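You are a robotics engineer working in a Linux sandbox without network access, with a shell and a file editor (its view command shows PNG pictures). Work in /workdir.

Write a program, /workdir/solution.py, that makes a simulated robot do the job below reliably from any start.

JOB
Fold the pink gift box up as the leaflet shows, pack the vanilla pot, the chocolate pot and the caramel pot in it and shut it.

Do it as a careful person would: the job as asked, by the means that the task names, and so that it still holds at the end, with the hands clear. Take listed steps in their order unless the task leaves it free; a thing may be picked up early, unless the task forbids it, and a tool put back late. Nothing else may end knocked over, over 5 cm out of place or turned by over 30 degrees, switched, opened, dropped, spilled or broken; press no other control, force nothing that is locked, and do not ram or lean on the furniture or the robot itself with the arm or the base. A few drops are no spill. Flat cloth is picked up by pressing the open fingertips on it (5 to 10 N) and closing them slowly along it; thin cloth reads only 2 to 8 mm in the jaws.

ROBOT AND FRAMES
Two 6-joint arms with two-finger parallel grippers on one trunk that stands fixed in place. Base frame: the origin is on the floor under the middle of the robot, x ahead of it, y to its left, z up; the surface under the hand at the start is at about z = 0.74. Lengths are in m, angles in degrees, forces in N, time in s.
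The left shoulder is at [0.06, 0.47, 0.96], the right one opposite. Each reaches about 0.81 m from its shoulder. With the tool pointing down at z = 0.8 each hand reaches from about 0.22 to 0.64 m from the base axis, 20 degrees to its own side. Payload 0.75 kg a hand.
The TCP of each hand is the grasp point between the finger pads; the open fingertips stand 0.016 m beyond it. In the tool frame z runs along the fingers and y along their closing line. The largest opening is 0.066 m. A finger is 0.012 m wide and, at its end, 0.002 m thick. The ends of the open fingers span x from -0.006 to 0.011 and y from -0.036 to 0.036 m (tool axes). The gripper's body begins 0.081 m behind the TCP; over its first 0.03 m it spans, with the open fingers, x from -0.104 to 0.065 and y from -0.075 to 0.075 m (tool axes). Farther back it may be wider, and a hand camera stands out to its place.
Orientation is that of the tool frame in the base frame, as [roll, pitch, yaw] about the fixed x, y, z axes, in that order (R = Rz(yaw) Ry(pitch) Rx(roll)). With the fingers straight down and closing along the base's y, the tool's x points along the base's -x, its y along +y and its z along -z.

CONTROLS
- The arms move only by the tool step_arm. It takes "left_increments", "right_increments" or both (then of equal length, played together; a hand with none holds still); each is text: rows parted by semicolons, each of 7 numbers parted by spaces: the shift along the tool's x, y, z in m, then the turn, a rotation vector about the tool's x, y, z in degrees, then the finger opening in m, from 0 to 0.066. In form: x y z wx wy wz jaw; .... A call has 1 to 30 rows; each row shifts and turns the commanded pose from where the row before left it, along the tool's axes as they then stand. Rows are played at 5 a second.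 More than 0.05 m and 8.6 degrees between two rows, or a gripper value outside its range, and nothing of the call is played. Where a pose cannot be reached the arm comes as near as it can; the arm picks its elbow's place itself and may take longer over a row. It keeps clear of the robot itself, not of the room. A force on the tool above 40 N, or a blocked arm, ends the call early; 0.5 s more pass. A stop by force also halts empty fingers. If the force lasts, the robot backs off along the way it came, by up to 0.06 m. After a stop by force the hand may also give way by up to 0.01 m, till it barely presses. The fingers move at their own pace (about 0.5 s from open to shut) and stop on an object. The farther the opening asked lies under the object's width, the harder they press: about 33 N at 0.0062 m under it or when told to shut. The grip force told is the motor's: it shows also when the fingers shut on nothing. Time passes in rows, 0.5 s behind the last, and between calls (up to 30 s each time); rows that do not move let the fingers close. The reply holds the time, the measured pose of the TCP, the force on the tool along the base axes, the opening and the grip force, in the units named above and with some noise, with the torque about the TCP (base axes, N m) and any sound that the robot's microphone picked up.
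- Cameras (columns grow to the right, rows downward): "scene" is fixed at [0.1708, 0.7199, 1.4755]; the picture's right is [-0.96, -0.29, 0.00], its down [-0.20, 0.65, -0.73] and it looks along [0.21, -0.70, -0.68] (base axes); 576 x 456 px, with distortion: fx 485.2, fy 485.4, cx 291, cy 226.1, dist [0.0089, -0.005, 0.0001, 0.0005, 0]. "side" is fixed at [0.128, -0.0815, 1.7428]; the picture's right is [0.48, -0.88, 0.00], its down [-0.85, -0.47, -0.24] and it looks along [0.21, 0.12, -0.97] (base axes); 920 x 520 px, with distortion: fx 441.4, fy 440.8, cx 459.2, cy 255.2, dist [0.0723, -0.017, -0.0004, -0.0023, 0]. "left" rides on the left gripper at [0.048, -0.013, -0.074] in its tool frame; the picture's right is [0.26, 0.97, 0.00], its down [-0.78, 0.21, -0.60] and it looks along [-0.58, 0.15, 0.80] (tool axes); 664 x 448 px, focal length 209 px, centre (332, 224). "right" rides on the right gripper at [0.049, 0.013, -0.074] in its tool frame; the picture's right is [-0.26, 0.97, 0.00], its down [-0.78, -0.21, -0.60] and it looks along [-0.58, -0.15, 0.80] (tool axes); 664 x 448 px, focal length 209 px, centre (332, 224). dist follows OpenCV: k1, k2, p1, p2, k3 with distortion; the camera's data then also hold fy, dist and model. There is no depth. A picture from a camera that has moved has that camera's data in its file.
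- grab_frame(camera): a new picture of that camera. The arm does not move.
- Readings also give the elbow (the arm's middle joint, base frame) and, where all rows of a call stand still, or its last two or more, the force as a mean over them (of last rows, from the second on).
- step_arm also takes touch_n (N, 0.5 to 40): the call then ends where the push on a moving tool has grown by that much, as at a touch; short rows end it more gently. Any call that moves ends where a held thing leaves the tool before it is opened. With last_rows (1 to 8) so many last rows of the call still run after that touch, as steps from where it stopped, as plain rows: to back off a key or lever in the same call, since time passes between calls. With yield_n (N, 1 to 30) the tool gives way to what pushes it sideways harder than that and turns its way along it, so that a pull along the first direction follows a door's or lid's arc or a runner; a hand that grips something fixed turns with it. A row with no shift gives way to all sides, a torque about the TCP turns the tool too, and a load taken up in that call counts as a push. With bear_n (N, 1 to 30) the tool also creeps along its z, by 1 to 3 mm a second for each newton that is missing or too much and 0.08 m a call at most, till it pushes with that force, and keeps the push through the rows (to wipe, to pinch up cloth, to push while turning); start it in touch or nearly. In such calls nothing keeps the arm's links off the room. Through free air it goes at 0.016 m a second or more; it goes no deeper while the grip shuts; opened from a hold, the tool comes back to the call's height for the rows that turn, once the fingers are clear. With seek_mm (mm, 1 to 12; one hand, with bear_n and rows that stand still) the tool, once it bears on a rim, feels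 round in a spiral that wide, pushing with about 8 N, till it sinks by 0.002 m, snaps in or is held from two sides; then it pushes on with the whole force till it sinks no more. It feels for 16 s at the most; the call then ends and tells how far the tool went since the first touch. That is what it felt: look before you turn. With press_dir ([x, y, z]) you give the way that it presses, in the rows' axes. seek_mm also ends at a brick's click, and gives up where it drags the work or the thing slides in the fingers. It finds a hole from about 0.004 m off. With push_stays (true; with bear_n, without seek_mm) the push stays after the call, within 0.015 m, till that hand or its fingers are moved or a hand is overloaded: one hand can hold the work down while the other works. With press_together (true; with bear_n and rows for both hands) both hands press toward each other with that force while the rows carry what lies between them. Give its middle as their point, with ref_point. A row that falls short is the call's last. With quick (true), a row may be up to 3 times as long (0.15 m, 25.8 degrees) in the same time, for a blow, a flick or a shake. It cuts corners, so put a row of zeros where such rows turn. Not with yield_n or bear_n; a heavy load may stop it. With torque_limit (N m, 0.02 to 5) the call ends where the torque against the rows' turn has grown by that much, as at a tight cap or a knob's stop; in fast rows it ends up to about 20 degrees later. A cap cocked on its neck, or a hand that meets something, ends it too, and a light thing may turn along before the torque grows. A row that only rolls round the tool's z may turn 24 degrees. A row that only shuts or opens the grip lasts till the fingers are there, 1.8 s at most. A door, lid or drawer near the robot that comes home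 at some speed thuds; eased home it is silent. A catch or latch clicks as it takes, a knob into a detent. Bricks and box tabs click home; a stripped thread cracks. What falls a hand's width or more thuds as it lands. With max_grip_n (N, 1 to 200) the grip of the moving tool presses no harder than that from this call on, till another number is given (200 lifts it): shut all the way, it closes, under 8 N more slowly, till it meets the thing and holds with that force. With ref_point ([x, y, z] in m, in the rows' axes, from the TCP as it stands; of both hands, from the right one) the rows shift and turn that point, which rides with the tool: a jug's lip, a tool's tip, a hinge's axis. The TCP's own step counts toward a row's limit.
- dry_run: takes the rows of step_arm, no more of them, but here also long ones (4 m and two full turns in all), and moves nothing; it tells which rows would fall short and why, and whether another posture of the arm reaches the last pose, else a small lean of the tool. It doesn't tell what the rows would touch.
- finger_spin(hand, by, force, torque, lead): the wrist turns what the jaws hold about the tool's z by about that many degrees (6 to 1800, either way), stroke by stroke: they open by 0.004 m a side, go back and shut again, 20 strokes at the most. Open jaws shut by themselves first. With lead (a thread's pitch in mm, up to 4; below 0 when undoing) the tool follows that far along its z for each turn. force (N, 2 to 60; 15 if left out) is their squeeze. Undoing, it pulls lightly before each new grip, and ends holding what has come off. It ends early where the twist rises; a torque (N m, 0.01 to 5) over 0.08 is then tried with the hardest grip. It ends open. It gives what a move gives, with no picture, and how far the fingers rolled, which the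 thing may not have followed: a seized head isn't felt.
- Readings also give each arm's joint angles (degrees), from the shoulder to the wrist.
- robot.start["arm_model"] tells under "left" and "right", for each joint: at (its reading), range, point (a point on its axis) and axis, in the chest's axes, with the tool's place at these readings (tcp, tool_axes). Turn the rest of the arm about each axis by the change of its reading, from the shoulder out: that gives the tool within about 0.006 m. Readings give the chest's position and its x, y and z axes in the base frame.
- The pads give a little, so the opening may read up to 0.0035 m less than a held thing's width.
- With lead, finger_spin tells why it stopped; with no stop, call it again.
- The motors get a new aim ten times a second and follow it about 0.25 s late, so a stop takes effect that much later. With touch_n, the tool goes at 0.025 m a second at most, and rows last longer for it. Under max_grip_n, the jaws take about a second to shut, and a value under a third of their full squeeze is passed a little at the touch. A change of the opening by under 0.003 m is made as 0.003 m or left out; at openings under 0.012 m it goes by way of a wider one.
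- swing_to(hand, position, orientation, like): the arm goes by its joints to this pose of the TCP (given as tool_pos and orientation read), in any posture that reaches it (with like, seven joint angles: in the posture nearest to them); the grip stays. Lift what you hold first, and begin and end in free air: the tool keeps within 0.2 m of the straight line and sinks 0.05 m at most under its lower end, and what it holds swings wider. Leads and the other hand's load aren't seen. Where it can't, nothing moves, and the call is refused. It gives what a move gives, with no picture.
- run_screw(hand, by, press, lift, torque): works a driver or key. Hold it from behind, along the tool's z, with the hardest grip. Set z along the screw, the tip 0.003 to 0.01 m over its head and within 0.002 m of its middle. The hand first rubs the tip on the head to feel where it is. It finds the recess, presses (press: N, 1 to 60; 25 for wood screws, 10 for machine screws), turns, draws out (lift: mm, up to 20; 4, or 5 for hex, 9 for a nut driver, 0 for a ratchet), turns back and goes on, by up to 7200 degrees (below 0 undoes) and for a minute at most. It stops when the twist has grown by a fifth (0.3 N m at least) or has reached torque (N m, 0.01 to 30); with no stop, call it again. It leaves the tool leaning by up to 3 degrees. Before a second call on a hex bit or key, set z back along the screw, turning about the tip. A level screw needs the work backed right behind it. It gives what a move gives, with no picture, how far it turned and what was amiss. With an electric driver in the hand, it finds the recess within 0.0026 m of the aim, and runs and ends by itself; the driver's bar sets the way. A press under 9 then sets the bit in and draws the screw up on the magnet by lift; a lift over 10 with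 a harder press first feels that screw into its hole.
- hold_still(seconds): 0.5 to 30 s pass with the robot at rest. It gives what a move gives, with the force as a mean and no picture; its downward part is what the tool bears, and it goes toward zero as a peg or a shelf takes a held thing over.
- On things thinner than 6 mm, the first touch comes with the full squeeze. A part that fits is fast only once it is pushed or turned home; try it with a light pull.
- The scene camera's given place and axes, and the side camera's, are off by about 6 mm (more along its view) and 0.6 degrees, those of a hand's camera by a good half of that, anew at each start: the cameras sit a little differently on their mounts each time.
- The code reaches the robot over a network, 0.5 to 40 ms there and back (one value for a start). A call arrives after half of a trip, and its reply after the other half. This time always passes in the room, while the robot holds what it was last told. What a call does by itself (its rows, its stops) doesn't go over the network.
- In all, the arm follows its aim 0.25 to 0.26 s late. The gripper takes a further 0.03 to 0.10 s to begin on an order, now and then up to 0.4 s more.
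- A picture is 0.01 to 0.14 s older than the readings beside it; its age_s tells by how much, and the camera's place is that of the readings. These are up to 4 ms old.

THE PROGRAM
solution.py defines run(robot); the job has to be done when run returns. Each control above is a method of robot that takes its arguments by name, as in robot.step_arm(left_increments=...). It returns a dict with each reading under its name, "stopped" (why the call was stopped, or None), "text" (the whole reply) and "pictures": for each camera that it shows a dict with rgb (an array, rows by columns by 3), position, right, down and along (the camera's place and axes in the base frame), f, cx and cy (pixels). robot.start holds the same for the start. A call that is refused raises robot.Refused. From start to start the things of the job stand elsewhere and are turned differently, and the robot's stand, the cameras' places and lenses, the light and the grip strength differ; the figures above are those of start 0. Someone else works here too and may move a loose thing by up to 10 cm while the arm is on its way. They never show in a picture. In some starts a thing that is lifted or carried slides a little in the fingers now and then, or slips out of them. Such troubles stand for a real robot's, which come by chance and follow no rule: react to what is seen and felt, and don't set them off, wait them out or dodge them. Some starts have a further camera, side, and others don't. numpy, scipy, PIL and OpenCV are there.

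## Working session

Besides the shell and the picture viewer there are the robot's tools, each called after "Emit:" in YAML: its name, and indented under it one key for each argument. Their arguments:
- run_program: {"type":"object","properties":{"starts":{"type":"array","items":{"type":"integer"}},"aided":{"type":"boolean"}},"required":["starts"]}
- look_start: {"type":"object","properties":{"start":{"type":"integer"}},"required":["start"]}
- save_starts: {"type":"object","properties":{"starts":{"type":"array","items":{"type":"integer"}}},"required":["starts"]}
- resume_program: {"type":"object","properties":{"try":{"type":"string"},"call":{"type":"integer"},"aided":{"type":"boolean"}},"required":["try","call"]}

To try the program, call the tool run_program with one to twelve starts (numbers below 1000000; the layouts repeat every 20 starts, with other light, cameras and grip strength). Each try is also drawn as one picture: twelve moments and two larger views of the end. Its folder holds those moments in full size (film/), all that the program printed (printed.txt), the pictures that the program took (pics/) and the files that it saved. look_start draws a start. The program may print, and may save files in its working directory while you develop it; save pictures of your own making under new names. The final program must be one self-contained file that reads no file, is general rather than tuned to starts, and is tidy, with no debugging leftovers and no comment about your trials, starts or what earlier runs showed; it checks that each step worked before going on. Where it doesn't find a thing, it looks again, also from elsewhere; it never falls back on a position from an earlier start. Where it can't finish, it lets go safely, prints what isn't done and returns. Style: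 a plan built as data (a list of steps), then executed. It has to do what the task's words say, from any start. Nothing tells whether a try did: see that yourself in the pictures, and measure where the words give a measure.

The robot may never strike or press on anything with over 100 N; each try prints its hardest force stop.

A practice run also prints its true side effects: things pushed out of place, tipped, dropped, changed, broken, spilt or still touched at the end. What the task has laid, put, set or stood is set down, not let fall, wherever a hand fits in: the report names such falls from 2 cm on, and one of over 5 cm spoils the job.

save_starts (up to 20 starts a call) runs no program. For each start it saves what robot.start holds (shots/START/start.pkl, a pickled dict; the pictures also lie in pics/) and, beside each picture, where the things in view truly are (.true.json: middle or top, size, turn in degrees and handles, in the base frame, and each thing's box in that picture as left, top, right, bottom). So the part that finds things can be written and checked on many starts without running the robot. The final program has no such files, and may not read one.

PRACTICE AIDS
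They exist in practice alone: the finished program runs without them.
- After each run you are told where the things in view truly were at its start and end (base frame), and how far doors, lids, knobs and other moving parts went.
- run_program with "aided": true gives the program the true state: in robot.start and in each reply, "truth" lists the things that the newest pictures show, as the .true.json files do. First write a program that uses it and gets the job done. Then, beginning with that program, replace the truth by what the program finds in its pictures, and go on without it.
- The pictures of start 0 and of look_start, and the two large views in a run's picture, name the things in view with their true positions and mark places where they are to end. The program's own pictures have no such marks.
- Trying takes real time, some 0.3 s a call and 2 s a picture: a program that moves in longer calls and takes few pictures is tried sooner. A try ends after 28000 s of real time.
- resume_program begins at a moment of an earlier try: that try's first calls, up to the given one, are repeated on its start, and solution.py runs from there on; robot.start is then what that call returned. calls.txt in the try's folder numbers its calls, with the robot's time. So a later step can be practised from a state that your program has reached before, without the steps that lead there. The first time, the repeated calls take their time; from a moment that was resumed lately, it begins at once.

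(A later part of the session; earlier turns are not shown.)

```bash
cd /workdir; cat dev/c3_arm.py dev/dbg.py
```

```text
from c2_vision import *
from collections import namedtuple


# ---------------------------------------------------------------- moving

# A waypoint: the true pose of the fingertips' middle, the opening, and the force (N) to push with.
Spot = namedtuple("Spot", "pose jaw push", defaults=(None, np.zeros(3)))
JOINT_STIFFNESS = np.array([75, 240, 300, 60, 140, 15])
SAG = np.radians([0, -0.125, -0.1, -0.42, -0.2, -1.2])
FRICTION = np.radians([[0.16, 0.28, 0.25, 0.2, 0.21, 0.13], [0, 0.06, 0.04, 0, 0, 0]])


def tool_axes(yaw=0.0, lean_u=0.0, lean_v=0.0):
    """Tool axes in the box frame. At yaw 0 the jaws close along u with the camera in front;
    the leans (degrees) tip the gripper's body toward +u and +v."""
    return turn(np.radians([-lean_v, lean_u, 0.0])) @ turn((0, 0, np.radians(yaw + 90))) @ np.diag([-1.0, 1, -1])


def between(a, b, share):
    return frame(a[:3, 3] + share * (b[:3, 3] - a[:3, 3]), a[:3, :3] @ turn(share * turn_of(inv(a) @ b)))


def distance(a, b, step, swing):
    """How many steps of that length (m) and swing (degrees) lie between two poses."""
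    return max(np.linalg.norm(a[:3, 3] - b[:3, 3]) / step, np.degrees(np.linalg.norm(turn_of(inv(a) @ b))) / swing)


class Arm:
    """One arm: its readings, and commands that lead it by as much as its joints' friction holds it back."""

    def __init__(self, hand, chain, start):
        self.hand, self.chain, self.lag = hand, chain, np.zeros((2, 6))
        self.read(start)
        self.command, self.jaw, self.push, self.aim = self.pose, self.width, np.zeros(3), self.joints

    def read(self, reply):
        hand = self.hand
        axes = Rotation.from_euler("xyz", reply[hand + "_orientation"], degrees=True).as_matrix()
        self.pose = frame(reply[hand + "_tool_pos"], axes)
        self.joints = self.chain.solve(self.pose, np.radians(reply[hand + "_joint angles"])[Chain.JOINTS])[0]
        self.width, self.grip = reply[hand + "_gripper_width"], reply[hand + "_grasp_force"]
        self.force = np.array(reply[hand + "_wrist_force"])

    def dead_band(self, joints):
        """Least and greatest lead of the command at which each joint stays at rest."""
        tool, points, axes = self.chain.forward(joints)
        masses = [(0.35 * points[1] + 0.65 * points[2], 0.9, 2), ((points[2] + points[3]) / 2, 0.32, 3),
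                  ((points[3] + points[4]) / 2, 0.41, 4), ((points[4] + points[5]) / 2, 0.12, 5),
                  (apply(tool, (-0.02, 0, -0.105)), 0.95, 6)]
        load = np.array([sum(m * np.cross(c - points[j], (0, 0, -9.81)) @ axes[j] for c, m, k in masses if j < k)
                         for j in range(6)])
        sag, friction = SAG * load, FRICTION[0] + FRICTION[1] * np.abs(load)
        return np.array([sag - friction, sag + friction]) + self.lag

    def give(self, joints, push):
        """How far the joints yield when the fingertips push with that force."""
        tool, points, axes = self.chain.forward(joints)
        return np.cross(axes, (tool @ TIP)[:3, 3] - points) @ push / JOINT_STIFFNESS

    def origin(self):
        """Where the next move begins: a pushing arm goes on from its aim, a free one from where it is."""
        return self.aim if self.push.any() else self.joints

    def rows(self, path, before):
        """Text rows for a path of (joint angles, jaw, push) that begins at the given joint angles."""
        before = before + self.give(before, self.push)
        lead = self.chain.solve(self.command, before)[0] - before
        rows = []
        for self.aim, self.jaw, self.push in path:
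            give = self.give(self.aim, self.push)
            joints = self.aim + give
            low, high = self.dead_band(joints)
            lead = np.clip(np.clip(lead, low, high) + 6 * (joints - before) + 0.4 * give, low, high)
            pose = self.chain.forward(joints + lead)[0]
            pose = between(self.command, pose, 1 / max(1, distance(self.command, pose, 0.048, 8.4)))
            step = inv(self.command) @ pose
            rows.append(" ".join("%.6f" % n for n in (*step[:3, 3], *np.degrees(turn_of(step)), self.jaw)))
            self.command, before = pose, joints
        self.leading = (lead - low) / (high - low)
        return "; ".join(rows)

    def learn(self):
        """After a free move: what is left of the error is the joints' sag in this posture."""
        if np.abs(self.aim - self.joints).max() < np.radians(1.5):
            share = 0.2 + 0.5 * np.array([1 - self.leading, self.leading])
            lag = np.clip(self.lag + share * (self.aim - self.joints), -0.01, 0.01)
            low, high = self.dead_band(self.joints) - self.lag + lag
            self.lag = lag + np.outer([-0.5, 0.5], np.maximum(np.radians(0.1) - (high - low), 0))


class Rig:
    """The robot, moved in terms of where its fingertips truly are."""

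    def __init__(self, robot):
        self.robot, start = robot, robot.start
        chest = frame(start["chest position"], np.transpose(start["chest axes"]))
        self.chains = {h: Chain(start["arm_model"][h], chest) for h in HANDS}
        self.arms = {h: Arm(h, self.chains[h], start) for h in HANDS}
        self.tracker = Tracker(self.chains)
        self.fixed = [name for name in ("scene", "side") if name in start["pictures"]]
        self.reply = start

    def anchor(self, hand):
        """Rows only shift the commanded pose. A swing to where the hand is makes that pose known."""
        arm = self.arms[hand]
        goal = arm.chain.forward(arm.joints + arm.dead_band(arm.joints).mean(0))[0]
        self.take(self.robot.swing_to(hand=hand, position=goal[:3, 3].tolist(), like=self.reply[hand + "_joint angles"],
                                      orientation=Rotation.from_matrix(goal[:3, :3]).as_euler("xyz", True).tolist()))
        arm.command, arm.aim, arm.push = goal, arm.joints, np.zeros(3)

    def picture(self, camera, reply=None):
        data = (reply or self.robot.grab_frame(camera=camera))["pictures"][camera]
        return Picture(camera, data, {h: a.joints for h, a in self.arms.items()},
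                       {h: a.width for h, a in self.arms.items()})

    def tip(self, hand):
        """True pose of the point midway between the fingertips."""
        return self.tracker.tool(hand, self.arms[hand].joints) @ TIP

    def joints_for(self, hand, tip, near):
        tracker = self.tracker
        offsets = tracker.x[tracker.OFFSETS[hand]]
        joints, miss = self.chains[hand].solve(tip @ inv(TIP) @ inv(nudge(tracker.x[tracker.PLAY[hand]])), near + offsets)
        return joints - offsets, miss

    def spread_out(self, hand, way, step, swing):
        """Joint angles, opening and push, row by row, through the waypoints."""
        arm, path = self.arms[hand], []
        joints = arm.origin()
        here = Spot(self.tracker.tool(hand, joints) @ TIP, arm.jaw, arm.push)
        for spot in way:
            spot = spot._replace(jaw=here.jaw if spot.jaw is None else spot.jaw)
            count = int(max(distance(here.pose, spot.pose, step, swing), np.linalg.norm(spot.push - here.push) / 6)) + 1
            for share in np.arange(1, count + 1) / count:
                joints, miss = self.joints_for(hand, between(here.pose, spot.pose, share), joints)
                self.worst_miss = max(self.worst_miss, miss)
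                path.append((joints, spot.jaw, here.push + share * (spot.push - here.push)))
            here = spot
        return path

    def by_joints(self, hand, way):
        """Like spread_out, but each joint turns evenly: for long ways through free air."""
        arm, path = self.arms[hand], []
        joints = arm.origin()
        for spot in way:
            near = self.chains[hand].posture(spot.pose @ inv(TIP))[0]
            goal, miss = self.joints_for(hand, spot.pose, near)
            self.worst_miss = max(self.worst_miss, miss)
            poses = [arm.chain.forward(q)[0] for q in np.linspace(joints, goal, 9)]
            count = int(8 * max(distance(a, b, 30 * MM, 6.5) for a, b in zip(poses, poses[1:]))) + 1
            jaw = arm.jaw if spot.jaw is None else spot.jaw
            path += [(q, jaw, np.zeros(3)) for q in np.linspace(joints, goal, count + 1)[1:]]
            joints = goal
        return path

    def move(self, ways, step=25 * MM, swing=5.5, free=False, far=False, **options):
        """Play the hands' waypoints together. False if the robot stopped on the way."""
        self.worst_miss = 0
        paths = {hand: self.by_joints(hand, way) if far else self.spread_out(hand, way, step, swing)
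                 for hand, way in ways.items()}
        count = max(len(path) for path in paths.values())
        for path in paths.values():
            path += path[-1:] * (count - len(path))
        for first in range(0, count, 30):
            rows = {}
            for hand, path in paths.items():
                arm = self.arms[hand]
                rows[hand + "_increments"] = arm.rows(path[first:first + 30], arm.aim if first else arm.origin())
            self.take(self.robot.step_arm(**rows, **options))
            if self.reply["stopped"]:
                for arm in self.arms.values():
                    arm.command, arm.push = arm.pose, np.zeros(3)
                return False
        if free:
            for hand in ways:
                self.arms[hand].learn()
        return True

    def take(self, reply):
        self.reply = reply
        for arm in self.arms.values():
            arm.read(reply)
import pickle,sys,os,glob,time
from c3_arm import *
np.set_printoptions(suppress=True,linewidth=220,precision=1)
def tname(n): return n.replace('pink gift box ','').replace(' flap','').replace('wall top','top').replace('lid wing','wing').replace(' wall','')
def short(n): return {'front':'F','back':'B','lid':'L','tuck':'T'}.get(n) or ''.join(w[0] for w in n.split())
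def overlay(tr,p,k=1):
    im=np.clip((p.rgb[...,::-1]/255.)**.8*255,0,255).astype(np.uint8).copy()
    if not hasattr(p,'clear'): p.clear=tr.clear_view(p)
    e=cv2.Canny((p.clear*255).astype(np.uint8),50,100)>0; im[e]=(0,160,255)
    point,pixel,across,panel,on=tr.rims_in_view(p)
    for q,o in zip(pixel,on): cv2.circle(im,tuple(int(round(a*16)) for a in q),12,(255,255,0) if o else (0,255,0),-1,cv2.LINE_AA,4)
    return cv2.rotate(im,cv2.ROTATE_180) if p.camera in HANDS else im
class Spy:
    """Wraps the robot: counts calls, keeps the truth."""
    def __init__(s,robot): s.r=robot; s.start=robot.start; s.Refused=robot.Refused; s.n=0; s.th={}; s.seen=[]; s.note(robot.start)
    def note(s,r):
        if 'truth' in r: s.seen=[]
        for t in r.get('truth',[]): n=tname(t['name']); s.th[n]=t; s.seen.append(n)
    def __getattr__(s,k):
        f=getattr(s.r,k)
        def g(**kw):
            r=f(**kw); s.n+=1; s.note(r)
            extra=[l for l in r['text'].split('\n') if not l.startswith(('clock','left','right','chest'))]
            if extra and k!='grab_frame' and s.out: print(s.n,'TEXT',[e[:120] for e in extra],file=s.out)
            return r
        return g
    def angles(s):
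        b=s.th.get('pink gift box')
        if not b: return ''
        return '%d,%d,%d '%tuple(np.round(np.array(b['centre'])*1000))+'%d t%s '%(b['yaw'],b['tilt'])+' '.join(short(n)+'=%.0f'%s.th[n]['now'] for n in sorted(s.seen) if 'now' in s.th[n] and abs(s.th[n]['now'])>.5)
class Lab(Rig):
    def __init__(s,robot,resume=None):
        s.out=open('out.txt','w',buffering=1); s.states={}; spy=Spy(robot); spy.out=s.out
        if resume:
            s.states=pickle.load(open(glob.glob(f'/workdir/runs/{resume[0]}*/states.pkl')[0],'rb'))
            st,th=pickle.loads(s.states[resume[1]]); s.__dict__.update(st); s.robot=spy; spy.n=resume[1]; [setattr(a,'lag',a.lag*np.ones((2,6))) for a in s.arms.values()]; spy.th={**th,**spy.th}; s.reply=robot.start
        else:
            Rig.__init__(s,spy); tr=s.tracker; b=spy.th['pink gift box']
            tr.reset([0,1,5],[.002,.002,.02],[*b['centre'][:2],np.radians(b['yaw'])])
            ps=[s.picture(c,spy.start) for c in HANDS]
            for p in ps: tr.seat_camera(p)
            tr.update(ps+[s.picture(c,spy.start) for c in s.fixed],45); s.resync()
    def resync(s):
        for h in HANDS: s.arms[h].lag=np.zeros((2,6)); s.anchor(h)
    def say(s,*a): print(*a,file=s.out)
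    def mark(s,txt=''):
        s.states[s.robot.n]=pickle.dumps(({k:v for k,v in s.__dict__.items() if k not in('robot','out','states','reply')},s.robot.th)); pickle.dump(s.states,open('states.pkl','wb')); s.say('MARK',s.robot.n,txt)
    def P(s,p,R): return s.tracker.desk()@frame(np.array(p)*MM,R)
    def way(s,h,way):
        return [w if isinstance(w,Spot) else Spot(s.P(w[0],w[1]),None if len(w)<3 or w[2] is None else w[2]*MM,s.F(w[3] if len(w)>3 else 0)) for w in way]
    def F(s,f): return s.tracker.desk()[:3,:3]@(np.array([0,0,-f],float) if np.isscalar(f) else np.array(f,float))
    def go(s,h,*way,quiet=False,**kw): return s.both({h:way},quiet,**kw)
    def both(s,ways,quiet=False,**kw):
        W={h:s.way(h,w) for h,w in ways.items()}; ok=s.move(W,**kw)
        for h in W:
            a=s.arms[h]
            if ok and not a.push.any():
                with open('joints.txt','a') as f: print(HANDS.index(h),*a.joints,*(a.chain.solve(a.command,a.joints)[0]-a.joints),*a.leading,*(a.aim-a.joints),file=f)
        if not ok: s.say('STOP',s.reply['stopped'][:110])
        if s.worst_miss>.001: s.say('MISS',s.worst_miss)
        snd=[l for l in s.reply['text'].split('\n') if any(w in l for w in('click','thud','sound','heard'))]
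        if not quiet:
            for h in W: s.tell(h,W[h][-1][0])
        return ok
    def settle(s,h,*way,n=3,tol=.8,**kw):
        way=s.way(h,way); s.go(h,*way,free=True,quiet=True,**kw)
        for i in range(n):
            if np.linalg.norm(s.tip(h)[:3,3]-way[-1].pose[:3,3])<tol*MM: break
            s.go(h,way[-1],free=True,quiet=True)
        else: pass
    def tell(s,h,goal):
        D=s.tracker.desk(); t=inv(D)@s.tip(h); g=inv(D)@goal; a=s.arms[h]
        s.say(s.robot.n,h[0],'%.0f,%.0f,%.0f'%tuple(g[:3,3]/MM),'e %.1f,%.1f,%.1f'%tuple((t-g)[:3,3]/MM),'F %.0f,%.0f,%.0f'%tuple(D[:3,:3].T@a.force),'j%.1f/%.0f'%(a.width/MM,a.grip),'|',s.robot.angles())
    def look(s,*cams,loosen=(1,.3),cheat=True,widest=30):
        tr=s.tracker; ps=[s.picture(c) for c in cams]; tr.loosen(*loosen)
        if cheat:
            for n in s.robot.seen:
                if n in INDEX: tr.expect(n,s.robot.th[n]['now'],1)
            for n in INDEX:
                if n!='floor' and n not in s.robot.seen: i=5+INDEX[n]; tr.cov[i,i]+=np.radians(2)**2
            b=s.robot.th['pink gift box']
            if np.hypot(*(tr.x[:2]-b['centre'][:2]))>.004 or abs(np.degrees(tr.x[5])-b['yaw'])>1.5: tr.reset([0,1,5],[.002,.002,.02],[*b['centre'][:2],np.radians(b['yaw'])])
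        for p in ps:
            if p.camera in HANDS and p.jaws[p.camera]>.06 and tr.cov[tr.MOUNT[p.camera][2],tr.MOUNT[p.camera][2]]>.0004**2: tr.seat_camera(p)
        tr.update(ps,widest)
        for p in ps: cv2.imwrite('ov_%03d_%s.png'%(s.robot.n,p.camera),overlay(tr,p))
        s.say('look',s.robot.n,*[(p.camera+' %d/%d'%(p.found[1].sum(),len(p.found[1]))) for p in ps if hasattr(p,'found')],'box %.1f,%.1f,%.1f'%tuple(tr.x[:3]/MM),np.degrees(tr.x[5]).round(1),*['%.1f,%.1f,%.1f'%tuple((inv(tr.desk())@s.tip(h))[:3,3]/MM) for h in cams if h in HANDS],'|',s.robot.angles())
A=tool_axes
from scipy.spatial import ConvexHull
def aim(back,camera):
    z=-unit(back); x=unit(np.array(camera,float)-z*np.dot(camera,z)); return np.c_[x,np.cross(z,x),z]
def _grid(p):
    lo,hi=p.outline.min(0),p.outline.max(0); g=np.array([(a,b,CARD/2) for a in np.arange(lo[0],hi[0],.005) for b in np.arange(lo[1],hi[1],.005)])
    g=g[(g@p.outward.T<=(p.outline*p.outward).sum(1)).all(1)]
    return np.vstack([g,RIM_POINT[RIM_PANEL==INDEX[p.name]],p.outline])
GRID=[_grid(p) for p in PANELS]
def parts(jaw):
    j=(0,jaw/2,0)
    return dict(zip(['f-','f+','c-','c+','rail','d405','body','cam'],[(part+j)*(1,s,1) for part in (FINGER,CARRIAGE) for s in (-1,1)]+BODY))
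def clearance(tip,jaw,angles,lim=4,skip=('f-','f+')):
    """tip pose in the desk frame; angles dict. Returns close pairs in mm."""
    P=panel_poses(np.eye(4),np.radians([angles.get(p.name,0) for p in PANELS[1:]])); T=tip@inv(TIP); out=[]
    for n,pts in parts(jaw).items():
        E=ConvexHull(pts).equations; z=apply(T,pts)[:,2].min()/MM
        if z<lim+3 and (n not in skip or z<-1.5): out.append('%s/table %.0f'%(n,z))
        for p,g,pose in zip(PANELS,GRID,P):
            d=(apply(inv(T)@pose,g)@E[:,:3].T+E[:,3]).max(1).min()/MM-.75
            if d<(lim if n not in skip else 1): out.append('%s/%s %.0f'%(n,short(p.name) if p.name!='floor' else 'fl',d))
    return out
```

```bash
cd /workdir; cat dev/s3.py; cat solution.py
```

```text
from dbg import *
from sk import L,R_,cos,sin,UP,drag,jaws,tips
X=np.array([1.,0,0]); SIDE={L:-1,R_:1}
def ramp(a,b,rate): return np.linspace(a,b,int(abs(b-a)/rate)+2)[1:]
def lifted(spot,d): return (np.add(spot[0],d if not np.isscalar(d) else (0,0,d)),)+tuple(spot[1:])
def back_off(spot,d): return (spot[0]-d*spot[1][:,2],)+tuple(spot[1:3])
def pry(b,h,edge,out,yaw,roll,grip,press):
    out=np.array([*out,0.]); heel=np.array([*edge,0])+out*(2.5-66); C=lambda t:tips(b,h,edge,out,t)
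    def S(W,a,lift=0,jaw=None,f=0):
        y=out*cos(a)+UP*sin(a); Q=turn(np.cross(out,UP)*np.radians(a))
        return (heel-2*out+y*(2+W/2)+lift*UP,Q@A(yaw),W if jaw is None else jaw,f)
    b.settle(h,S(66,-1.3,50),n=1,max_grip_n=grip)
    b.look(h,loosen=(3,1.5))
    b.settle(h,S(66,-1.3,9),n=2)
    b.go(h,S(66,-1.3,1.5),S(66,-1.3,f=press),step=.004,quiet=True); C('press')
    jaws(b,h,42,n=4); C('pinch')
    W=b.arms[h].width/MM; a=-1.3; ok=W>55
    for angles in (np.r_[ramp(-1.3,1,.25),ramp(1,3,.5),ramp(3,14,1)],ramp(14,roll,1.5)):
        if not ok: break
        b.go(h,*[S(W-7*(t/42)**2,t,jaw=42,f=press) for t in angles],quiet=True); a=angles[-1]; C('roll %.0f'%a)
        ok=b.arms[h].width/MM>47
    if ok: b.go(h,*[S(W-7*(a/42)**2,a,jaw=42,f=press)]*20,quiet=True)
    W=b.arms[h].width/MM; Wo=min(66,W+7)
    b.go(h,S(W,a,0.5,jaw=W,f=press*.3),S(Wo,a,4),S(Wo,a,10),S(Wo,a*.5,45),S(66,0,80),quiet=True); C('off')
    return ok
def wall_frame(wall,t):
    m=1 if wall=='back' else -1
    return np.array([0,m*51,.75]),np.array([0,m*cos(t),sin(t)]),np.array([0,-m*sin(t),cos(t)])
def flat(b,h,edge,out,yaw,roll,grip,press):
    for k in range(4):
        if pry(b,h,edge,out,yaw,roll,grip,press): return
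def front_push(t,gap=0,f=0):
    o,e,n=wall_frame('front',t); R=A(90,-20,-3); y=R[:,1]*np.sign(R[1,1])
    tip=o+55.8*e-np.interp(t,[20,50],[8,13])*wall_frame('front',max(t,90))[1]-np.interp(t,[20,90,150],[0,.75,3.3])*n+(22,-gap,0)
    return (tip+33*y,R,66,f*n+np.array([0,np.interp(t,[30,70],[3,0]),0])*(f>0))
def fold_front(b,t0=18,top=151):
    p,R,W,_=front_push(t0,7)
    b.go(L,(p+(0,0,60),R,W),free=True,quiet=True); b.look(L,loosen=(2,1))
    b.settle(L,(p+(0,0,15),R,W),n=0); b.settle(L,(p,R,W),n=1)
    b.go(L,front_push(t0,0,.5),step=.004)
    for a,c in ((t0,45),(45,70),(70,110),(110,140),(140,top)):
        if not b.go(L,*[front_push(t,0,np.interp(t,[20,160],[1,4])) for t in ramp(a,c,3)]): return
    b.take(b.robot.hold_still(seconds=8))
    b.go(L,*[front_push(t,0,1) for t in ramp(top,100,4)],front_push(95,8),lifted(front_push(95,12),70))
def wall_axes(t,tilt,rise=0):
    e=np.array([0,cos(t),sin(t)]); n=np.cross(X,e)
    return aim(cos(rise)*(sin(tilt)*e-cos(tilt)*X)+sin(rise)*n,e),e,n
def under(t,u=-80,s=115,w=6,W=60):
    R,e,n=wall_axes(t,np.interp(t,[0,90],[0,35]),np.interp(t,[0,45,90],[36,18,12])); y=R[:,1]*np.sign(R[:,1]@n)
    return (np.array([u,51,w*cos(min(t,90))])+s*e+y*W/2,R,W)
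def ear_grip(t,W=0,out=0,r=30.5,s=26,tilt=45):
    R,e,n=wall_axes(t,tilt); Q=turn(-e*np.radians(np.interp(t,[120,150],[0,26])))
    Q=Q if (Q@-X)@n<=0 else Q.T
    return (np.array([-103.5,51,.75])+s*e-r*Q@X-out*Q@R[:,2],Q@R,W)
def press_on(b,h,at,R,f=14):
    b.go(h,([*at,130],R,0),far=True,free=True,quiet=True)
    b.go(h,([*at,15],R,0),free=True,quiet=True)
    b.go(h,([*at,1.5],R,0),([*at,1,],R,0,f),step=.006)
def raise_back(b):
    b.go(L,lifted(under(0,-170),(0,0,90)),far=True,free=True,quiet=True)
    b.settle(L,lifted(under(0,-165),30),n=1); b.look(L,loosen=(2,1))
    Rh=A(180,22,-18); press_on(b,R_,(75,0),Rh)
    b.settle(L,under(0,-160))
    b.go(L,under(0,-80),step=.008)
    for t0 in (0,30,60):
        b.go(L,*[under(t) for t in range(t0+5,t0+31,5)])
    b.take(b.robot.hold_still(seconds=8))
    b.go(L,*[under(t) for t in range(85,45,-5)],under(50,-190),lifted(under(50,-210),40))
    b.go(R_,([75,0,1.5],Rh,0),([75,-5,30],Rh,0),([100,-30,130],Rh,0),([280,-30,170],Rh,0))
def overfold_back(b,t0=55,top=151,hold=8):
    b.go(L,ear_grip(t0,50,70),far=True,free=True,quiet=True); b.look(L,loosen=(2,1))
    b.settle(L,ear_grip(t0,50,30),n=1)
    b.settle(L,ear_grip(t0,50),n=1)
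    b.go(L,*[ear_grip(t0,W) for W in (35,20,10,0,0,0)],max_grip_n=200)
    for a,c in ((t0,90),(90,120),(120,135),(135,145),(145,top)):
        b.go(L,*[ear_grip(t) for t in ramp(a,c,3)])
    b.mark()
    b.take(b.robot.hold_still(seconds=hold)); b.look(L)
    b.go(L,*[ear_grip(t) for t in ramp(top,90,3)])
    b.go(L,ear_grip(90,10),ear_grip(90,30),ear_grip(90,30,60))
I=np.interp
def ear_push(h,wall,t,phi,gap=0):
    k=SIDE[h]; o,e,n=wall_frame(wall,t)
    d=k*X*cos(phi)+n*sin(phi); out=k*X*sin(phi)-n*cos(phi)
    p=o+k*103.5*X+I(phi,[0,150],[29,25])*e+I(phi,[0,50],[41,38])*d+(4.5+gap)*out
    if wall=='front': R=A(95,k*22,I(phi,[0,130],[0,4]))
    elif h==L: R=A(105,-I(phi,[0,60],[40,36]),I(phi,[0,130],[-10,-20]))
    else: R=A(70,I(phi,[0,90],[36,22]),I(phi,[0,130],[0,-20]))
    return (p,R,0)
def fold_ear(b,h,wall,top=150):
    t=b.robot.th[wall]['now']; p0=b.robot.th[f'{h} {wall} ear']['now']; S=lambda phi,gap=0:ear_push(h,wall,t,phi,gap); k=SIDE[h]
    b.go(h,back_off(S(p0,10),70)[:2]+(66,),far=True,free=True,quiet=True)
    b.look(h,loosen=(2,1))
    b.settle(h,back_off(S(p0,10),40),n=0); b.settle(h,S(p0,10),n=1)
    for a,c in ((p0,60),(60,100),(100,top)):
        if not b.go(h,*[S(x) for x in ramp(a,c,8)],free=True): return
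    b.take(b.robot.hold_still(seconds=8))
    b.go(h,*[S(a) for a in ramp(top,90,8)],S(90,8),back_off(S(90,8),70),free=True)
def e2(a): return np.array([cos(a),sin(a)])
def inner_point(to,ab,r): return np.array([105.8,.75])+55.9*e2(to)+5*e2(to+5)+r*e2(ab)
def end_spot(h,o,w,W,lean,jaw=None):
    k=SIDE[h]; lv=I(lean,[0,30],[-11,0]) if h==L else I(lean,[0,20,44],[-20,-10,0])*I(o,[110,170],[1,.3])
    p=np.array([k*(o+W/2*cos(lean)),-12,w-W/2*sin(lean)])
    return (p,turn((0,k*np.radians(lean),0))@A(0,0,lv),W if jaw is None else jaw)
def outer_tip(h,p,W,lean,jaw=None): return end_spot(h,*(np.array(p)-W*e2(-lean)),W,lean,jaw)
def lift_end(b,h,top=80,shift=None):
    p,R,W=outer_tip(h,(230,7),30,27)
    b.go(h,(p+(0,0,110),R,W),far=True,free=True,quiet=True); b.look(h,loosen=(2,1))
    b.settle(h,(p+(0,0,15),R,W),n=0); b.settle(h,(p,R,W),n=1)
    b.go(h,*[outer_tip(h,inner_point(np.interp(a,[25,63],[0,4]),a,54.3)-17*e2(63),30,27) for a in ramp(22,63,4)])
    g=inner_point(4,63,39)
    b.go(h,*[outer_tip(h,g,W,27) for W in (20,10,1)],end_spot(h,*g,0,27),end_spot(h,*g,0,27),max_grip_n=200)
    S=lambda to:end_spot(h,*inner_point(to,np.interp(to,[4,40,80],[63,75,90]),39),0,90-np.interp(to,[4,40,80],[63,75,90]))
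    b.go(h,*[S(t) for t in ramp(4,45,4)]); b.go(h,*[S(t) for t in ramp(45,top,4)])
    if shift: shift_box(b,shift,f=2); b.look(*HANDS)
    b.take(b.robot.hold_still(seconds=8))
    p,R,W=S(48); b.go(h,*[S(t) for t in ramp(top,48,6)],(p,R,40),(p-40*R[:,2],R,40))
END_PATH=[(170,74,0,25),(150,84,0,27),(130,90,0,30),(112,91,20,36),(96,87,45,44),(83,77,54,44),(74,66,46,34),(69,55,41,20),(69,44,39,8),(73,35,35,0),(79,28,29,0),(85,23,23,0),(92,20,16,0)]
def close_end(b,h):
    p,R,W=end_spot(h,195,72,0,25)
    b.go(h,(p+(0,0,60),R,0),(p,R,0),free=True)
    for i,P in enumerate(END_PATH):
        if not b.go(h,end_spot(h,*P),step=.006,swing=4,free=i<7,quiet=i<5): return
        if i==7: b.mark()
    b.mark(); b.look(h)
    b.go(h,end_spot(h,100,18,6,0,0),end_spot(h,100,18,6,0,0),end_spot(h,100,18,6,0,0))
    b.go(h,end_spot(h,100,18,6,0,24),end_spot(h,100,110,6,0,24))
def lid_grip(t,al,W=0,out=0,u=-84,s=20,tilt=40):
    R,e,n=wall_axes(al,tilt); o,ew,_=wall_frame('back',t)
    return (o+55.8*ew+u*X+s*e-out*R[:,2],R,W)
HOLD={R_:((75,-8),A(180,22,-10)),L:((-55,0),A(90,-8,-3))}
def hold(b,h,f=14): press_on(b,h,*HOLD[h],f)
def unhold(b,h):
    at,R=HOLD[h]; k=SIDE[h]
    b.go(h,([*at,1.5],R,0),back_off(([*at,1.5],R,0),70),([k*200,-40,150],R,0),([k*290,-40,170],R,0),quiet=True)
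def overfold_lid(b,t0=52,top=151,lean=-65):
    b.go(L,lid_grip(t0,t0,50,110),far=True,free=True,quiet=True); b.look(L,loosen=(2,1))
    b.settle(L,lid_grip(t0,t0,50,80),n=1); hold(b,R_,18)
    b.settle(L,lid_grip(t0,t0,50),n=1)
    b.go(L,*[lid_grip(t0,t0,W) for W in (35,20,10,0,0,0)],max_grip_n=200)
    al=lambda t:np.interp(t,[t0,120,top],[t0,120+lean+5,top+lean])
    for a,c in ((t0,75),(75,90),(90,105),(105,120)):
        b.go(L,*[lid_grip(t,al(t)) for t in ramp(a,c,3)])
    b.mark(); unhold(b,R_)
    for a,c in ((120,121),(121,135),(135,145),(145,top)):
        b.go(L,*[lid_grip(t,al(t)) for t in ramp(a,c,3)])
    b.take(b.robot.hold_still(seconds=8)); b.look(L)
    end=90+lean*.6
    for a,c in ((top,120),(120,90)):
        b.go(L,*[lid_grip(t,np.interp(t,[90,top],[end,top+lean])) for t in ramp(a,c,3)])
    b.go(L,lid_grip(90,end,10),lid_grip(90,end,30),lid_grip(90,end,30,100))
def ear_pinch(wall,t,W=0,up=0,f=0):
    o,e,n=wall_frame(wall,t); m=1 if wall=='back' else -1
    return (o-103.5*X+30*e+32*n+up*UP,A(180,0,(-14 if m>0 else 2)+m*(92-t)*.9),W,f)
def stand_wall(b,wall,stay=False,top=94):
    t=b.robot.th[wall]['now']; S=lambda *a,**k:ear_pinch(wall,*a,**k)
    b.go(L,S(t,66,75),far=True,free=True,quiet=True); b.look(L,loosen=(2,1))
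    b.settle(L,S(t,30,40),S(t,30),n=1)
    b.go(L,*[S(t,W) for W in (15,5,0,0)],max_grip_n=200)
    b.go(L,*[S(a,0,0,I(a,[t,top],[0,3])) for a in ramp(t,top,3)],S(top,0,0,10 if stay else 3))
    if not stay: b.go(L,S(90),S(90,10),S(90,24),S(90,24,60))
def ridge(to,tt): return np.array([105.8,.75])+55.9*e2(to)+5*e2(to+tt)
def ridge_spot(h,to,tt,gap=0,f=0,fa=90,lean=15,v=0):
    k=SIDE[h]; R=A(90,k*lean,-3); p=ridge(to,tt)+(1+gap)*e2(90-lean)
    return (np.array([k*p[0],v,p[1]]),R,0,-f*np.array([k*cos(fa),0,sin(fa)]))
def lock_spot(side,to,tt,lean,roll,reach,gap=0,f=0,fa=90,inset=2,W=60,v=36):
    """back fingertip on the ridge; reach: how far the front fingertip stands outward of the back one"""
    k=SIDE[side]; R=turn((0,k*np.radians(lean),0))@A(k*90,0,-roll)
    for _ in range(4):
        y=R[:,1]*np.sign(R[1,1]); R=turn((0,0,(k*reach+W*y[0])/(W*y[1])))@R
    y=R[:,1]*np.sign(R[1,1]); p=ridge(to,tt)+e2(90-lean)+gap*e2(to)-inset*e2(-lean)
    return (np.array([k*p[0],v,p[1]])-y*(W/2+1),R,W,-f*np.array([k*cos(fa),0,sin(fa)]))
def lock_end(b,side,h=L):
    to,tt=b.robot.th[side+' outer']['now'],b.robot.th[side+' top']['now']; S=lambda *a,**k:lock_spot(side,*a,**k)
    b.go(h,lifted(S(to,tt,12,-5,3,25),50)[:2]+(66,),far=True,free=True); b.look(h,loosen=(2,1))
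    b.settle(h,S(to,tt,12,-5,3,12),n=2)
    b.go(h,S(to,tt,12,-5,3),S(to,tt,12,-5,3,0,3,to),step=.004)
    b.go(h,*[S(t,tt,12,-5,3,0,4,min(t,72)) for t in ramp(to,90,3)])
    b.look(h); b.mark()
    for t,f,lean in ((45,8,8),(65,12,0),(80,16,-6),(90,18,-12)):
        b.go(h,S(90,t,lean,-5,I(t,[45,90],[-3,-14]),0,f,max(t,72)),step=.002,swing=3)
    for roll,reach in ((10,-14),(25,-12),(25,-6),(25,-3),(25,0),(25,3)):
        b.go(h,S(90,90,-12,roll,reach,0,18),step=.002,swing=3)
    b.look(h); b.mark()
    b.go(h,S(90,90,-12,25,-6,0),S(90,90,-12,25,-10,8),S(90,90,-12,20,-10,70)); b.look(h)
def shift_box(b,d,hands=HANDS,f=4):
    tr=b.tracker; M=frame(tr.desk()[:3,:3]@np.array([*d,0.])*MM)
    b.both({h:[Spot(M@b.tracker.tool(h,b.arms[h].joints)@TIP,None,-UP*f)] for h in hands},step=.006)
    tr.x[:2]+=M[:2,3]; tr.loosen(3,1)
def crease_spot(h,to,tt,slope,lean,gap=0,f=0,fa=90,r=7):
    """closed finger whose inner edge lies r past the ridge, along the direction slope"""
    k=SIDE[h]; R=turn((0,k*np.radians(lean),0))@A(90,0,-12)
    p=ridge(to,tt)+r*e2(slope)+(1+gap)*e2(slope-90)+5*e2(-lean)
    return (np.array([k*p[0],-5,p[1]]),R,0,-f*np.array([k*cos(fa),0,sin(fa)]))
def crease_top(b,h):
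    to=43; S=lambda *a,**k:crease_spot(h,*a,**k)
    p,R,W,_=S(to,0,to+25,35,25)
    b.go(h,(p+(0,0,70),R,66),far=True,free=True); b.look(h,loosen=(2,1))
    b.settle(h,S(to,0,to+25,35,25),S(to,0,to+25,35,10),n=1)
    b.go(h,*[S(t,0,t+25,I(t,[to,90],[35,25])) for t in ramp(to,90,5)],free=True)
    b.mark()
    for tt,slope,lean,f,fa in ((8,135,25,2,30),(18,155,20,4,45),(35,170,10,7,60),(60,177,3,11,70),(85,182,-3,16,85),(100,185,-6,20,90),(110,185,-6,24,90)):
        if not b.go(h,S(90,tt,slope,lean,0,f,fa),step=.002,swing=3): break
    b.take(b.robot.hold_still(seconds=8)); b.look(h); b.say(b.robot.angles())
    p,R,W,_=S(90,80,180,-6); b.go(h,(p,R,0),(p+(0,0,8),R,0),(p+(10,0,60),R,0))
def roll_in(b,h):
    to=52
    O=lambda to,g=0:outer_tip(h,np.array([105.8,.75])+44*e2(to)+(1+g)*e2(to-90),54,44)
    b.go(h,lifted(O(to,10),60),far=True,free=True); b.look(h,loosen=(2,1))
    b.go(h,O(to,10),free=True)
    b.go(h,*[O(t) for t in ramp(to,92,8)],step=.006,free=True)
    for i,P in enumerate([(74,66,44,34),(69,55,40,20)]+END_PATH[8:]+[(97,19,10,0),(100,18,6,0,0),(100,18,6,0,0)]):
        if not b.go(h,end_spot(h,*P),step=.006,swing=4,free=i<1): b.anchor(h)
    b.mark()
def top_spot(h,to,tt,lean,gap=0,f=0,fa=90,inset=2):
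    k=SIDE[h]; R=turn((0,k*np.radians(lean),0))@A(90,0,-12)
    p=ridge(to,tt)+e2(90-lean)+gap*e2(to)-inset*e2(-lean)
    return (np.array([k*p[0],-5,p[1]]),R,0,-f*np.array([k*cos(fa),0,sin(fa)]))
def press_top(b,h,to=52,tt=29):
    S=lambda *a,**k:top_spot(h,*a,**k)
    b.go(h,S(to,tt,30,70)[:2]+(66,),far=True,free=True); b.look(h,loosen=(2,1))
    b.settle(h,S(to,tt,30,30),S(to,tt,30,8),n=2)
    b.go(h,S(to,tt,30),S(to,tt,30,0,2,to),step=.004)
    b.go(h,*[S(t,tt,I(t,[to,90],[30,15]),0,2,min(t,70)) for t in ramp(to,90,3)])
    b.look(h); b.mark()
    for t,lean,f,fa in ((45,10,6,65),(60,3,10,72),(85,-3,14,85),(100,-6,18,90),(110,-8,22,90)):
        if not b.go(h,S(90,t,lean,0,f,fa),step=.002,swing=3): break
    b.take(b.robot.hold_still(seconds=8)); b.look(h); b.say(b.robot.angles())
    b.go(h,S(90,80,-6),*[S(t,60,I(t,[55,90],[25,0])) for t in (80,70,60,55)],S(55,60,25,40))
def stagger(h,lean,reach,rise=25,W=60):
    """axes with the back fingertip higher than the front one, and further in by reach"""
    k=SIDE[h]; y=np.array([-k*reach,np.sqrt(W*W-reach**2-rise**2),rise])/W
    z=np.array([-k*sin(lean),0,-cos(lean)]); z[1]=-(z@y)/y[1]
    return aim(-z,np.cross(y,z)*np.sign(np.cross(y,z)[0])*k),y
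def prop_spot(h,to,gap=0,f=0,W=60,r=46):
    k=SIDE[h]; lean=I(to,[50,90],[40,26]); R,y=stagger(h,lean,I(to,[50,90],[-10,8.5]))
    p=np.array([105.8,.75])+r*e2(to)+(.75+gap+I(to,[50,80],[3,0]))*e2(to-90)+5*e2(-lean)
    return (np.array([k*p[0],-27,p[1]])+y*(W/2+1),R,W,(-k*f,0,0))
def press_top(b,h,to=52,W=60):
    k=SIDE[h]; S=lambda *a,**kw:prop_spot(h,*a,**kw)
    b.go(h,lifted(S(to,20),60)[:2]+(66,),far=True,free=True); b.look(h,loosen=(2,1))
    b.settle(h,S(to,14),n=1)
    b.go(h,*[S(t) for t in ramp(to,88,4)],free=True)
    b.go(h,S(90,0,1.5)); b.look(h); b.mark()
    R,y=stagger(h,26,8.5); back=(inv(b.tracker.desk())@b.tip(h))[:3,3]/MM+y*(W/2+1); b.say('back',back)
    def P(d,w,lean,reach,f,fa):
        R,y=stagger(h,lean,reach); return (np.array([back[0]-k*d,back[1],w])-y*(W/2+1),R,W,-f*np.array([k*cos(fa),0,sin(fa)]))
    for a in ((0,62,26,8.5,1,0),(0,61.5,24,10,4,70),(1,61,15,17,7,68),(2.3,60,5,23,11,72),(3,58.5,-2,27,15,85),(3,57,-6,29,19,90),(3,56,-8,30,23,90)):
        if not b.go(h,P(*a),step=.002,swing=3): break
    b.take(b.robot.hold_still(seconds=8)); b.look(h); b.say(b.robot.angles())
    b.go(h,P(3,59,-6,29,0,0),P(3,72,10,15,0,0),S(90),*[S(t) for t in ramp(90,56,8)],S(52,14),lifted(S(52,20),50))
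def edge_spot(h,p,lean,f=0,fa=90):
    """closed finger with the inner edge of its tip at p=(o,w)"""
    k=SIDE[h]; R=turn((0,k*np.radians(lean),0))@A(90,0,-14 if h==R_ else 3); p=np.array(p)+5*e2(-lean)
    return (np.array([k*p[0],-5,p[1]]),R,0,-f*np.array([k*cos(fa),0,sin(fa)]))
def press_top(b,h,to=52):
    k=SIDE[h]; S=lambda *a,**kw:edge_spot(h,*a,**kw)
    O=lambda t,g=0,r=47:S(np.array([105.8,.75])+r*e2(t)+(1+g+I(t,[50,75],[3,0]))*e2(t-90),I(t,[50,90],[36,30]))
    b.go(h,lifted(O(to,20),60)[:2]+(66,),far=True,free=True); b.look(h,loosen=(2,1))
    b.settle(h,O(to,14),n=1)
    b.go(h,*[O(t) for t in ramp(to,89,4)],free=True)
    b.look(h); b.mark()
    b.go(h,S((107,57),30),S((105,62),30),step=.003,free=True)
    b.go(h,S((101,64),30),S((98,64.5),30,1),step=.002)
    for p,lean,f,fa in (((97.5,64),26,4,70),((96.5,62.5),16,7,68),((95.5,60.5),7,11,72),((94.5,58),0,15,85),((94.5,56.5),-3,19,90),((94.5,55),-5,23,90)):
        if not b.go(h,S(p,lean,f,fa),step=.002,swing=3): break
    b.take(b.robot.hold_still(seconds=8)); b.look(h); b.say(b.robot.angles())
    b.go(h,S((94.5,58),-3),S((100,62),15),S((107,58),30),*[O(t) for t in ramp(88,56,8)],O(52,14),lifted(O(52,20),50))
def pinch_spot(h,tip,W,lean,jaw=None,f=0,fi=0,v=0):
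    k=SIDE[h]; lv=I(lean,[0,30],[-8,3]) if h==L else I(lean,[0,20,44],[-18,-8,2])
    p=np.array(tip)-W/2*e2(-lean)
    return (np.array([k*p[0],v,p[1]]),turn((0,k*np.radians(lean),0))@A(0,0,lv),W if jaw is None else jaw,np.array([-k*fi,0,-f]))
def ridge_gap(tip,tt,lean): return (np.array(tip)-ridge(90,tt))@e2(-lean)+.75
def ridge_roll(b,h,to=52,lean=46,r=42,f=10,grip=200,v=0):
    S=lambda *a,**k:pinch_spot(h,*a,v=v,**k)
    O=lambda to,g=0:S(np.array([105.8,.75])+r*e2(to)+(1+g)*e2(to-90),54,lean)
    b.go(h,lifted(O(to,10),60),far=True,free=True); b.look(h,loosen=(2,1))
    b.go(h,O(to,10),free=True)
    b.go(h,*[O(t) for t in ramp(to,90,8)],step=.006,free=True)
    b.look(h,loosen=(2,2)); b.mark()
    tip=np.array([106.3,r+.75])
    b.go(h,*[S(tip,W,lean) for W in ramp(54,ridge_gap(tip,30,lean),6)],free=True,max_grip_n=grip)
    b.go(h,S(tip,ridge_gap(tip,45,lean),lean,f=f/2))
    b.go(h,*[S(tip,ridge_gap(tip,70,lean),lean,0,f)]*4)
    for a in (40,33,26,20,14,8,2,-4):
        b.go(h,S(tip,ridge_gap(tip,85,a),a,0,f),swing=2)
    b.mark(); b.look(h)
def ridge_press(b,h,lean=56,r=48,f=22,v=10):
    S=lambda *a,**k:pinch_spot(h,*a,v=v,**k)
    tip=np.array([105.8,r+.75]); W=ridge_gap(tip,30,lean)+1
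    b.go(h,S(tip+(0,-2),50,lean),free=True)
    b.go(h,*[S(tip,w,lean) for w in ramp(50,W,6)],S(tip,W,lean),free=True)
    for d,g in ((2,2),(3,5),(4,9),(5,13),(6,17),(7,f)):
        b.go(h,S(tip-(0,d),W,lean,f=g),step=.002)
    b.mark()
def ear_to_floor(b,f=16):
    S=lambda *a,**k:ear_pinch('back',*a,**k)
    b.go(L,S(93),S(90,10),S(90,24),S(90,24,80))
    b.go(L,([-70,0,140],HOLD[L][1],66),far=True,free=True); b.look(L,loosen=(3,2)); hold(b,L,f)
def raise_outer(b,h,to=52,lean=46,r=44,v=0,W=54):
    S=lambda *a,**k:pinch_spot(h,*a,v=v,**k)
    O=lambda to,g=0:S(np.array([105.8,.75])+r*e2(to)+(1+g)*e2(to-90),W,lean)
    b.go(h,lifted(O(to,10),60),far=True,free=True); b.look(h,loosen=(2,1))
    b.go(h,O(to,10),free=True)
    b.go(h,*[O(t) for t in ramp(to,90,8)],step=.006,free=True)
    b.look(h,loosen=(1,1)); b.mark()
def squeeze_roll(b,h,lean=56,r=44,f=14,v=0):
    S=lambda *a,**k:pinch_spot(h,*a,v=v,**k)
    tip=np.array([106.3,r+.75-1])
    b.go(h,*[S(tip,ridge_gap(tip,85,lean),lean,0,f+6)]*4,max_grip_n=200)
    for a in (48,40,32,24,16,8,2,-4):
        b.go(h,S(tip,ridge_gap(tip,90,a),a,0,f),swing=2)
    b.mark(); b.look(h)
def deep_pinch(t,W=0,up=0,f=0,r=33,s=2.6):
    o,e,n=wall_frame('back',t)
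    return (o-103.5*X+s*e+r*n+up*UP,A(180,0,-14+(92-t)*.9),W,f)
def stand_deep(b,t=80,top=92,f=16):
    S=deep_pinch
    b.go(L,S(t,66,100),far=True,free=True,quiet=True); b.look(L,loosen=(2,1))
    b.settle(L,S(t,30,60),S(t,30,20),S(t,30),n=1)
    b.go(L,*[S(t,W) for W in (15,5,0,0)],max_grip_n=200)
    b.go(L,*[S(a,0,0,I(a,[t,top],[0,4])) for a in ramp(t,top,2)])
    b.go(L,S(top,0,0,f))
def pinch_spot(h,tip,W,lean,jaw=None,f=0,fi=0,v=None):
    k=SIDE[h]; lv=I(lean,[0,28,44],[-13,-2,0]) if h==L else I(lean,[0,20,44],[-18,-8,2])
    p=np.array(tip)-W/2*e2(-lean); v={L:-8,R_:0}[h] if v is None else v
    return (np.array([k*p[0],v,p[1]]),turn((0,k*np.radians(lean),0))@A(0,0,lv),W if jaw is None else jaw,np.array([-k*fi,0,-f]))
def shut_end(b,h):
    S=lambda *a,**k:pinch_spot(h,*a,**k); N=lambda o,w,W,lean:S(np.array([o,w])+W*e2(-lean),W,lean)
    b.go(h,lifted(N(195,72,0,25),60),N(195,72,0,25),free=True)
    for P in END_PATH[:5]: b.go(h,N(*P),step=.006,swing=4,free=True,quiet=P!=END_PATH[4])
    for tip,W in (((112,34),62),((106.5,34),52),((106,34),38),((106,36),26),((105.8,48),14)):
        b.go(h,S(tip,W,56),step=.004,free=True)
    b.look(h,loosen=(1,.5)); b.mark()
    tip=np.array([105.8,48.75])
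    for d,g in ((2,2),(3,6),(4,11),(5,15),(6,19)): b.go(h,S(tip-(0,d),13,56,f=g,fi=2),step=.002)
    tip=np.array([106.,44])
    b.go(h,*[S(tip,ridge_gap(tip,80,56),56,0,18,2)]*4,max_grip_n=200)
    for a in (44,32,20): b.go(h,S(tip,ridge_gap(tip,80,a),a,0,14,2),swing=2)
    b.go(h,S(tip,ridge_gap(tip,80,0),0,0,16),*[S(tip,6,0,0,16)]*3,swing=2,max_grip_n=15)
    for w in (38,30,22,16): b.go(h,S((106,w),6,0,0,21),step=.001)
    b.mark()
    o=abs((inv(b.tracker.desk())@b.tip(h))[0,3]/MM); b.say('o',o)
    T=lambda d,w,j,f=0:S((o+d,w),0,0,j,f)
    b.go(h,T(0,12,0),T(0,12,14),T(0,14,14),T(0,68,14),T(-2,68,0),T(-2,66,0),T(-2,62,0),max_grip_n=200)
    for w,f in ((59,2),(58,8),(57,14),(57,20)): b.go(h,T(-2,w,0,f),step=.002)
    b.go(h,T(-2,58,0),T(-2,100,0),T(-2,100,50)); b.look(h); b.mark()
def clamp_end(b,h,f=12):
    S=lambda w,j,f=0:pinch_spot(h,(103.3,w),0,0,j,f)
    b.go(h,S(90,30),free=True,quiet=True); b.go(h,S(20,30),free=True,quiet=True); b.go(h,S(6,30),S(4,12),S(3,12,4),quiet=True)
    b.go(h,*[S(2,0,6)]*3,S(2,0,f),max_grip_n=200)
def free_ear(b):
    S=deep_pinch; b.go(L,S(91),S(91,12),S(91,24,4),S(91,24,100))
def lock(b,h,lean=60,grip=17):
    S=lambda *a,**k:pinch_spot(h,*a,**k); G=lambda w,a,tt=30:ridge_gap((106,w),tt,a)
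    b.go(h,S((106,16),6,0,0),*[S((106,w),G(w,a)+g,a) for w,a,g in ((18,5,4),(22,20,5),(30,42,6),(40,lean,6),(48,lean,3))],step=.006,swing=4,max_grip_n=grip)
    b.look(h,loosen=(1,.5)); b.mark()
    W=G(48.75,lean)+.5
    for d,g in ((0,0),(2,2),(3,6),(4,11),(5,15),(6,19),(7,21)): b.go(h,S((105.8,48.75-d),W,lean,f=g,fi=2),step=.002)
    tip=(106.,44)
    b.go(h,*[S(tip,G(44,lean,75),lean,0,20,2)]*10)
    for a in (48,36,24,12,0): b.go(h,S(tip,G(44,a,78),a,0,18,2),swing=2)
    for w in (38,30,22,16): b.go(h,S((106,w),6,0,0,21),step=.001)
    b.mark()
    o=abs((inv(b.tracker.desk())@b.tip(h))[0,3]/MM); b.say('o',o)
    T=lambda d,w,j,f=0:S((o+d,w),0,0,j,f)
    b.go(h,T(0,12,0),T(0,12,14),T(0,14,14),T(0,68,14),T(-1,68,0),T(-1,66,0),T(-1,62,0),max_grip_n=200)
    for w,f in ((59,2),(58,8),(57,14),(57,20)): b.go(h,T(-1,w,0,f),step=.002)
    b.go(h,T(-1,58,0),T(-1,100,0),T(-1,100,50)); b.look(h); b.mark()
import sys; sys.path.insert(0,'/workdir/dev')
from s3 import *
def run(robot):
    b=Lab(robot,('076',327)); lock(b,L)
```

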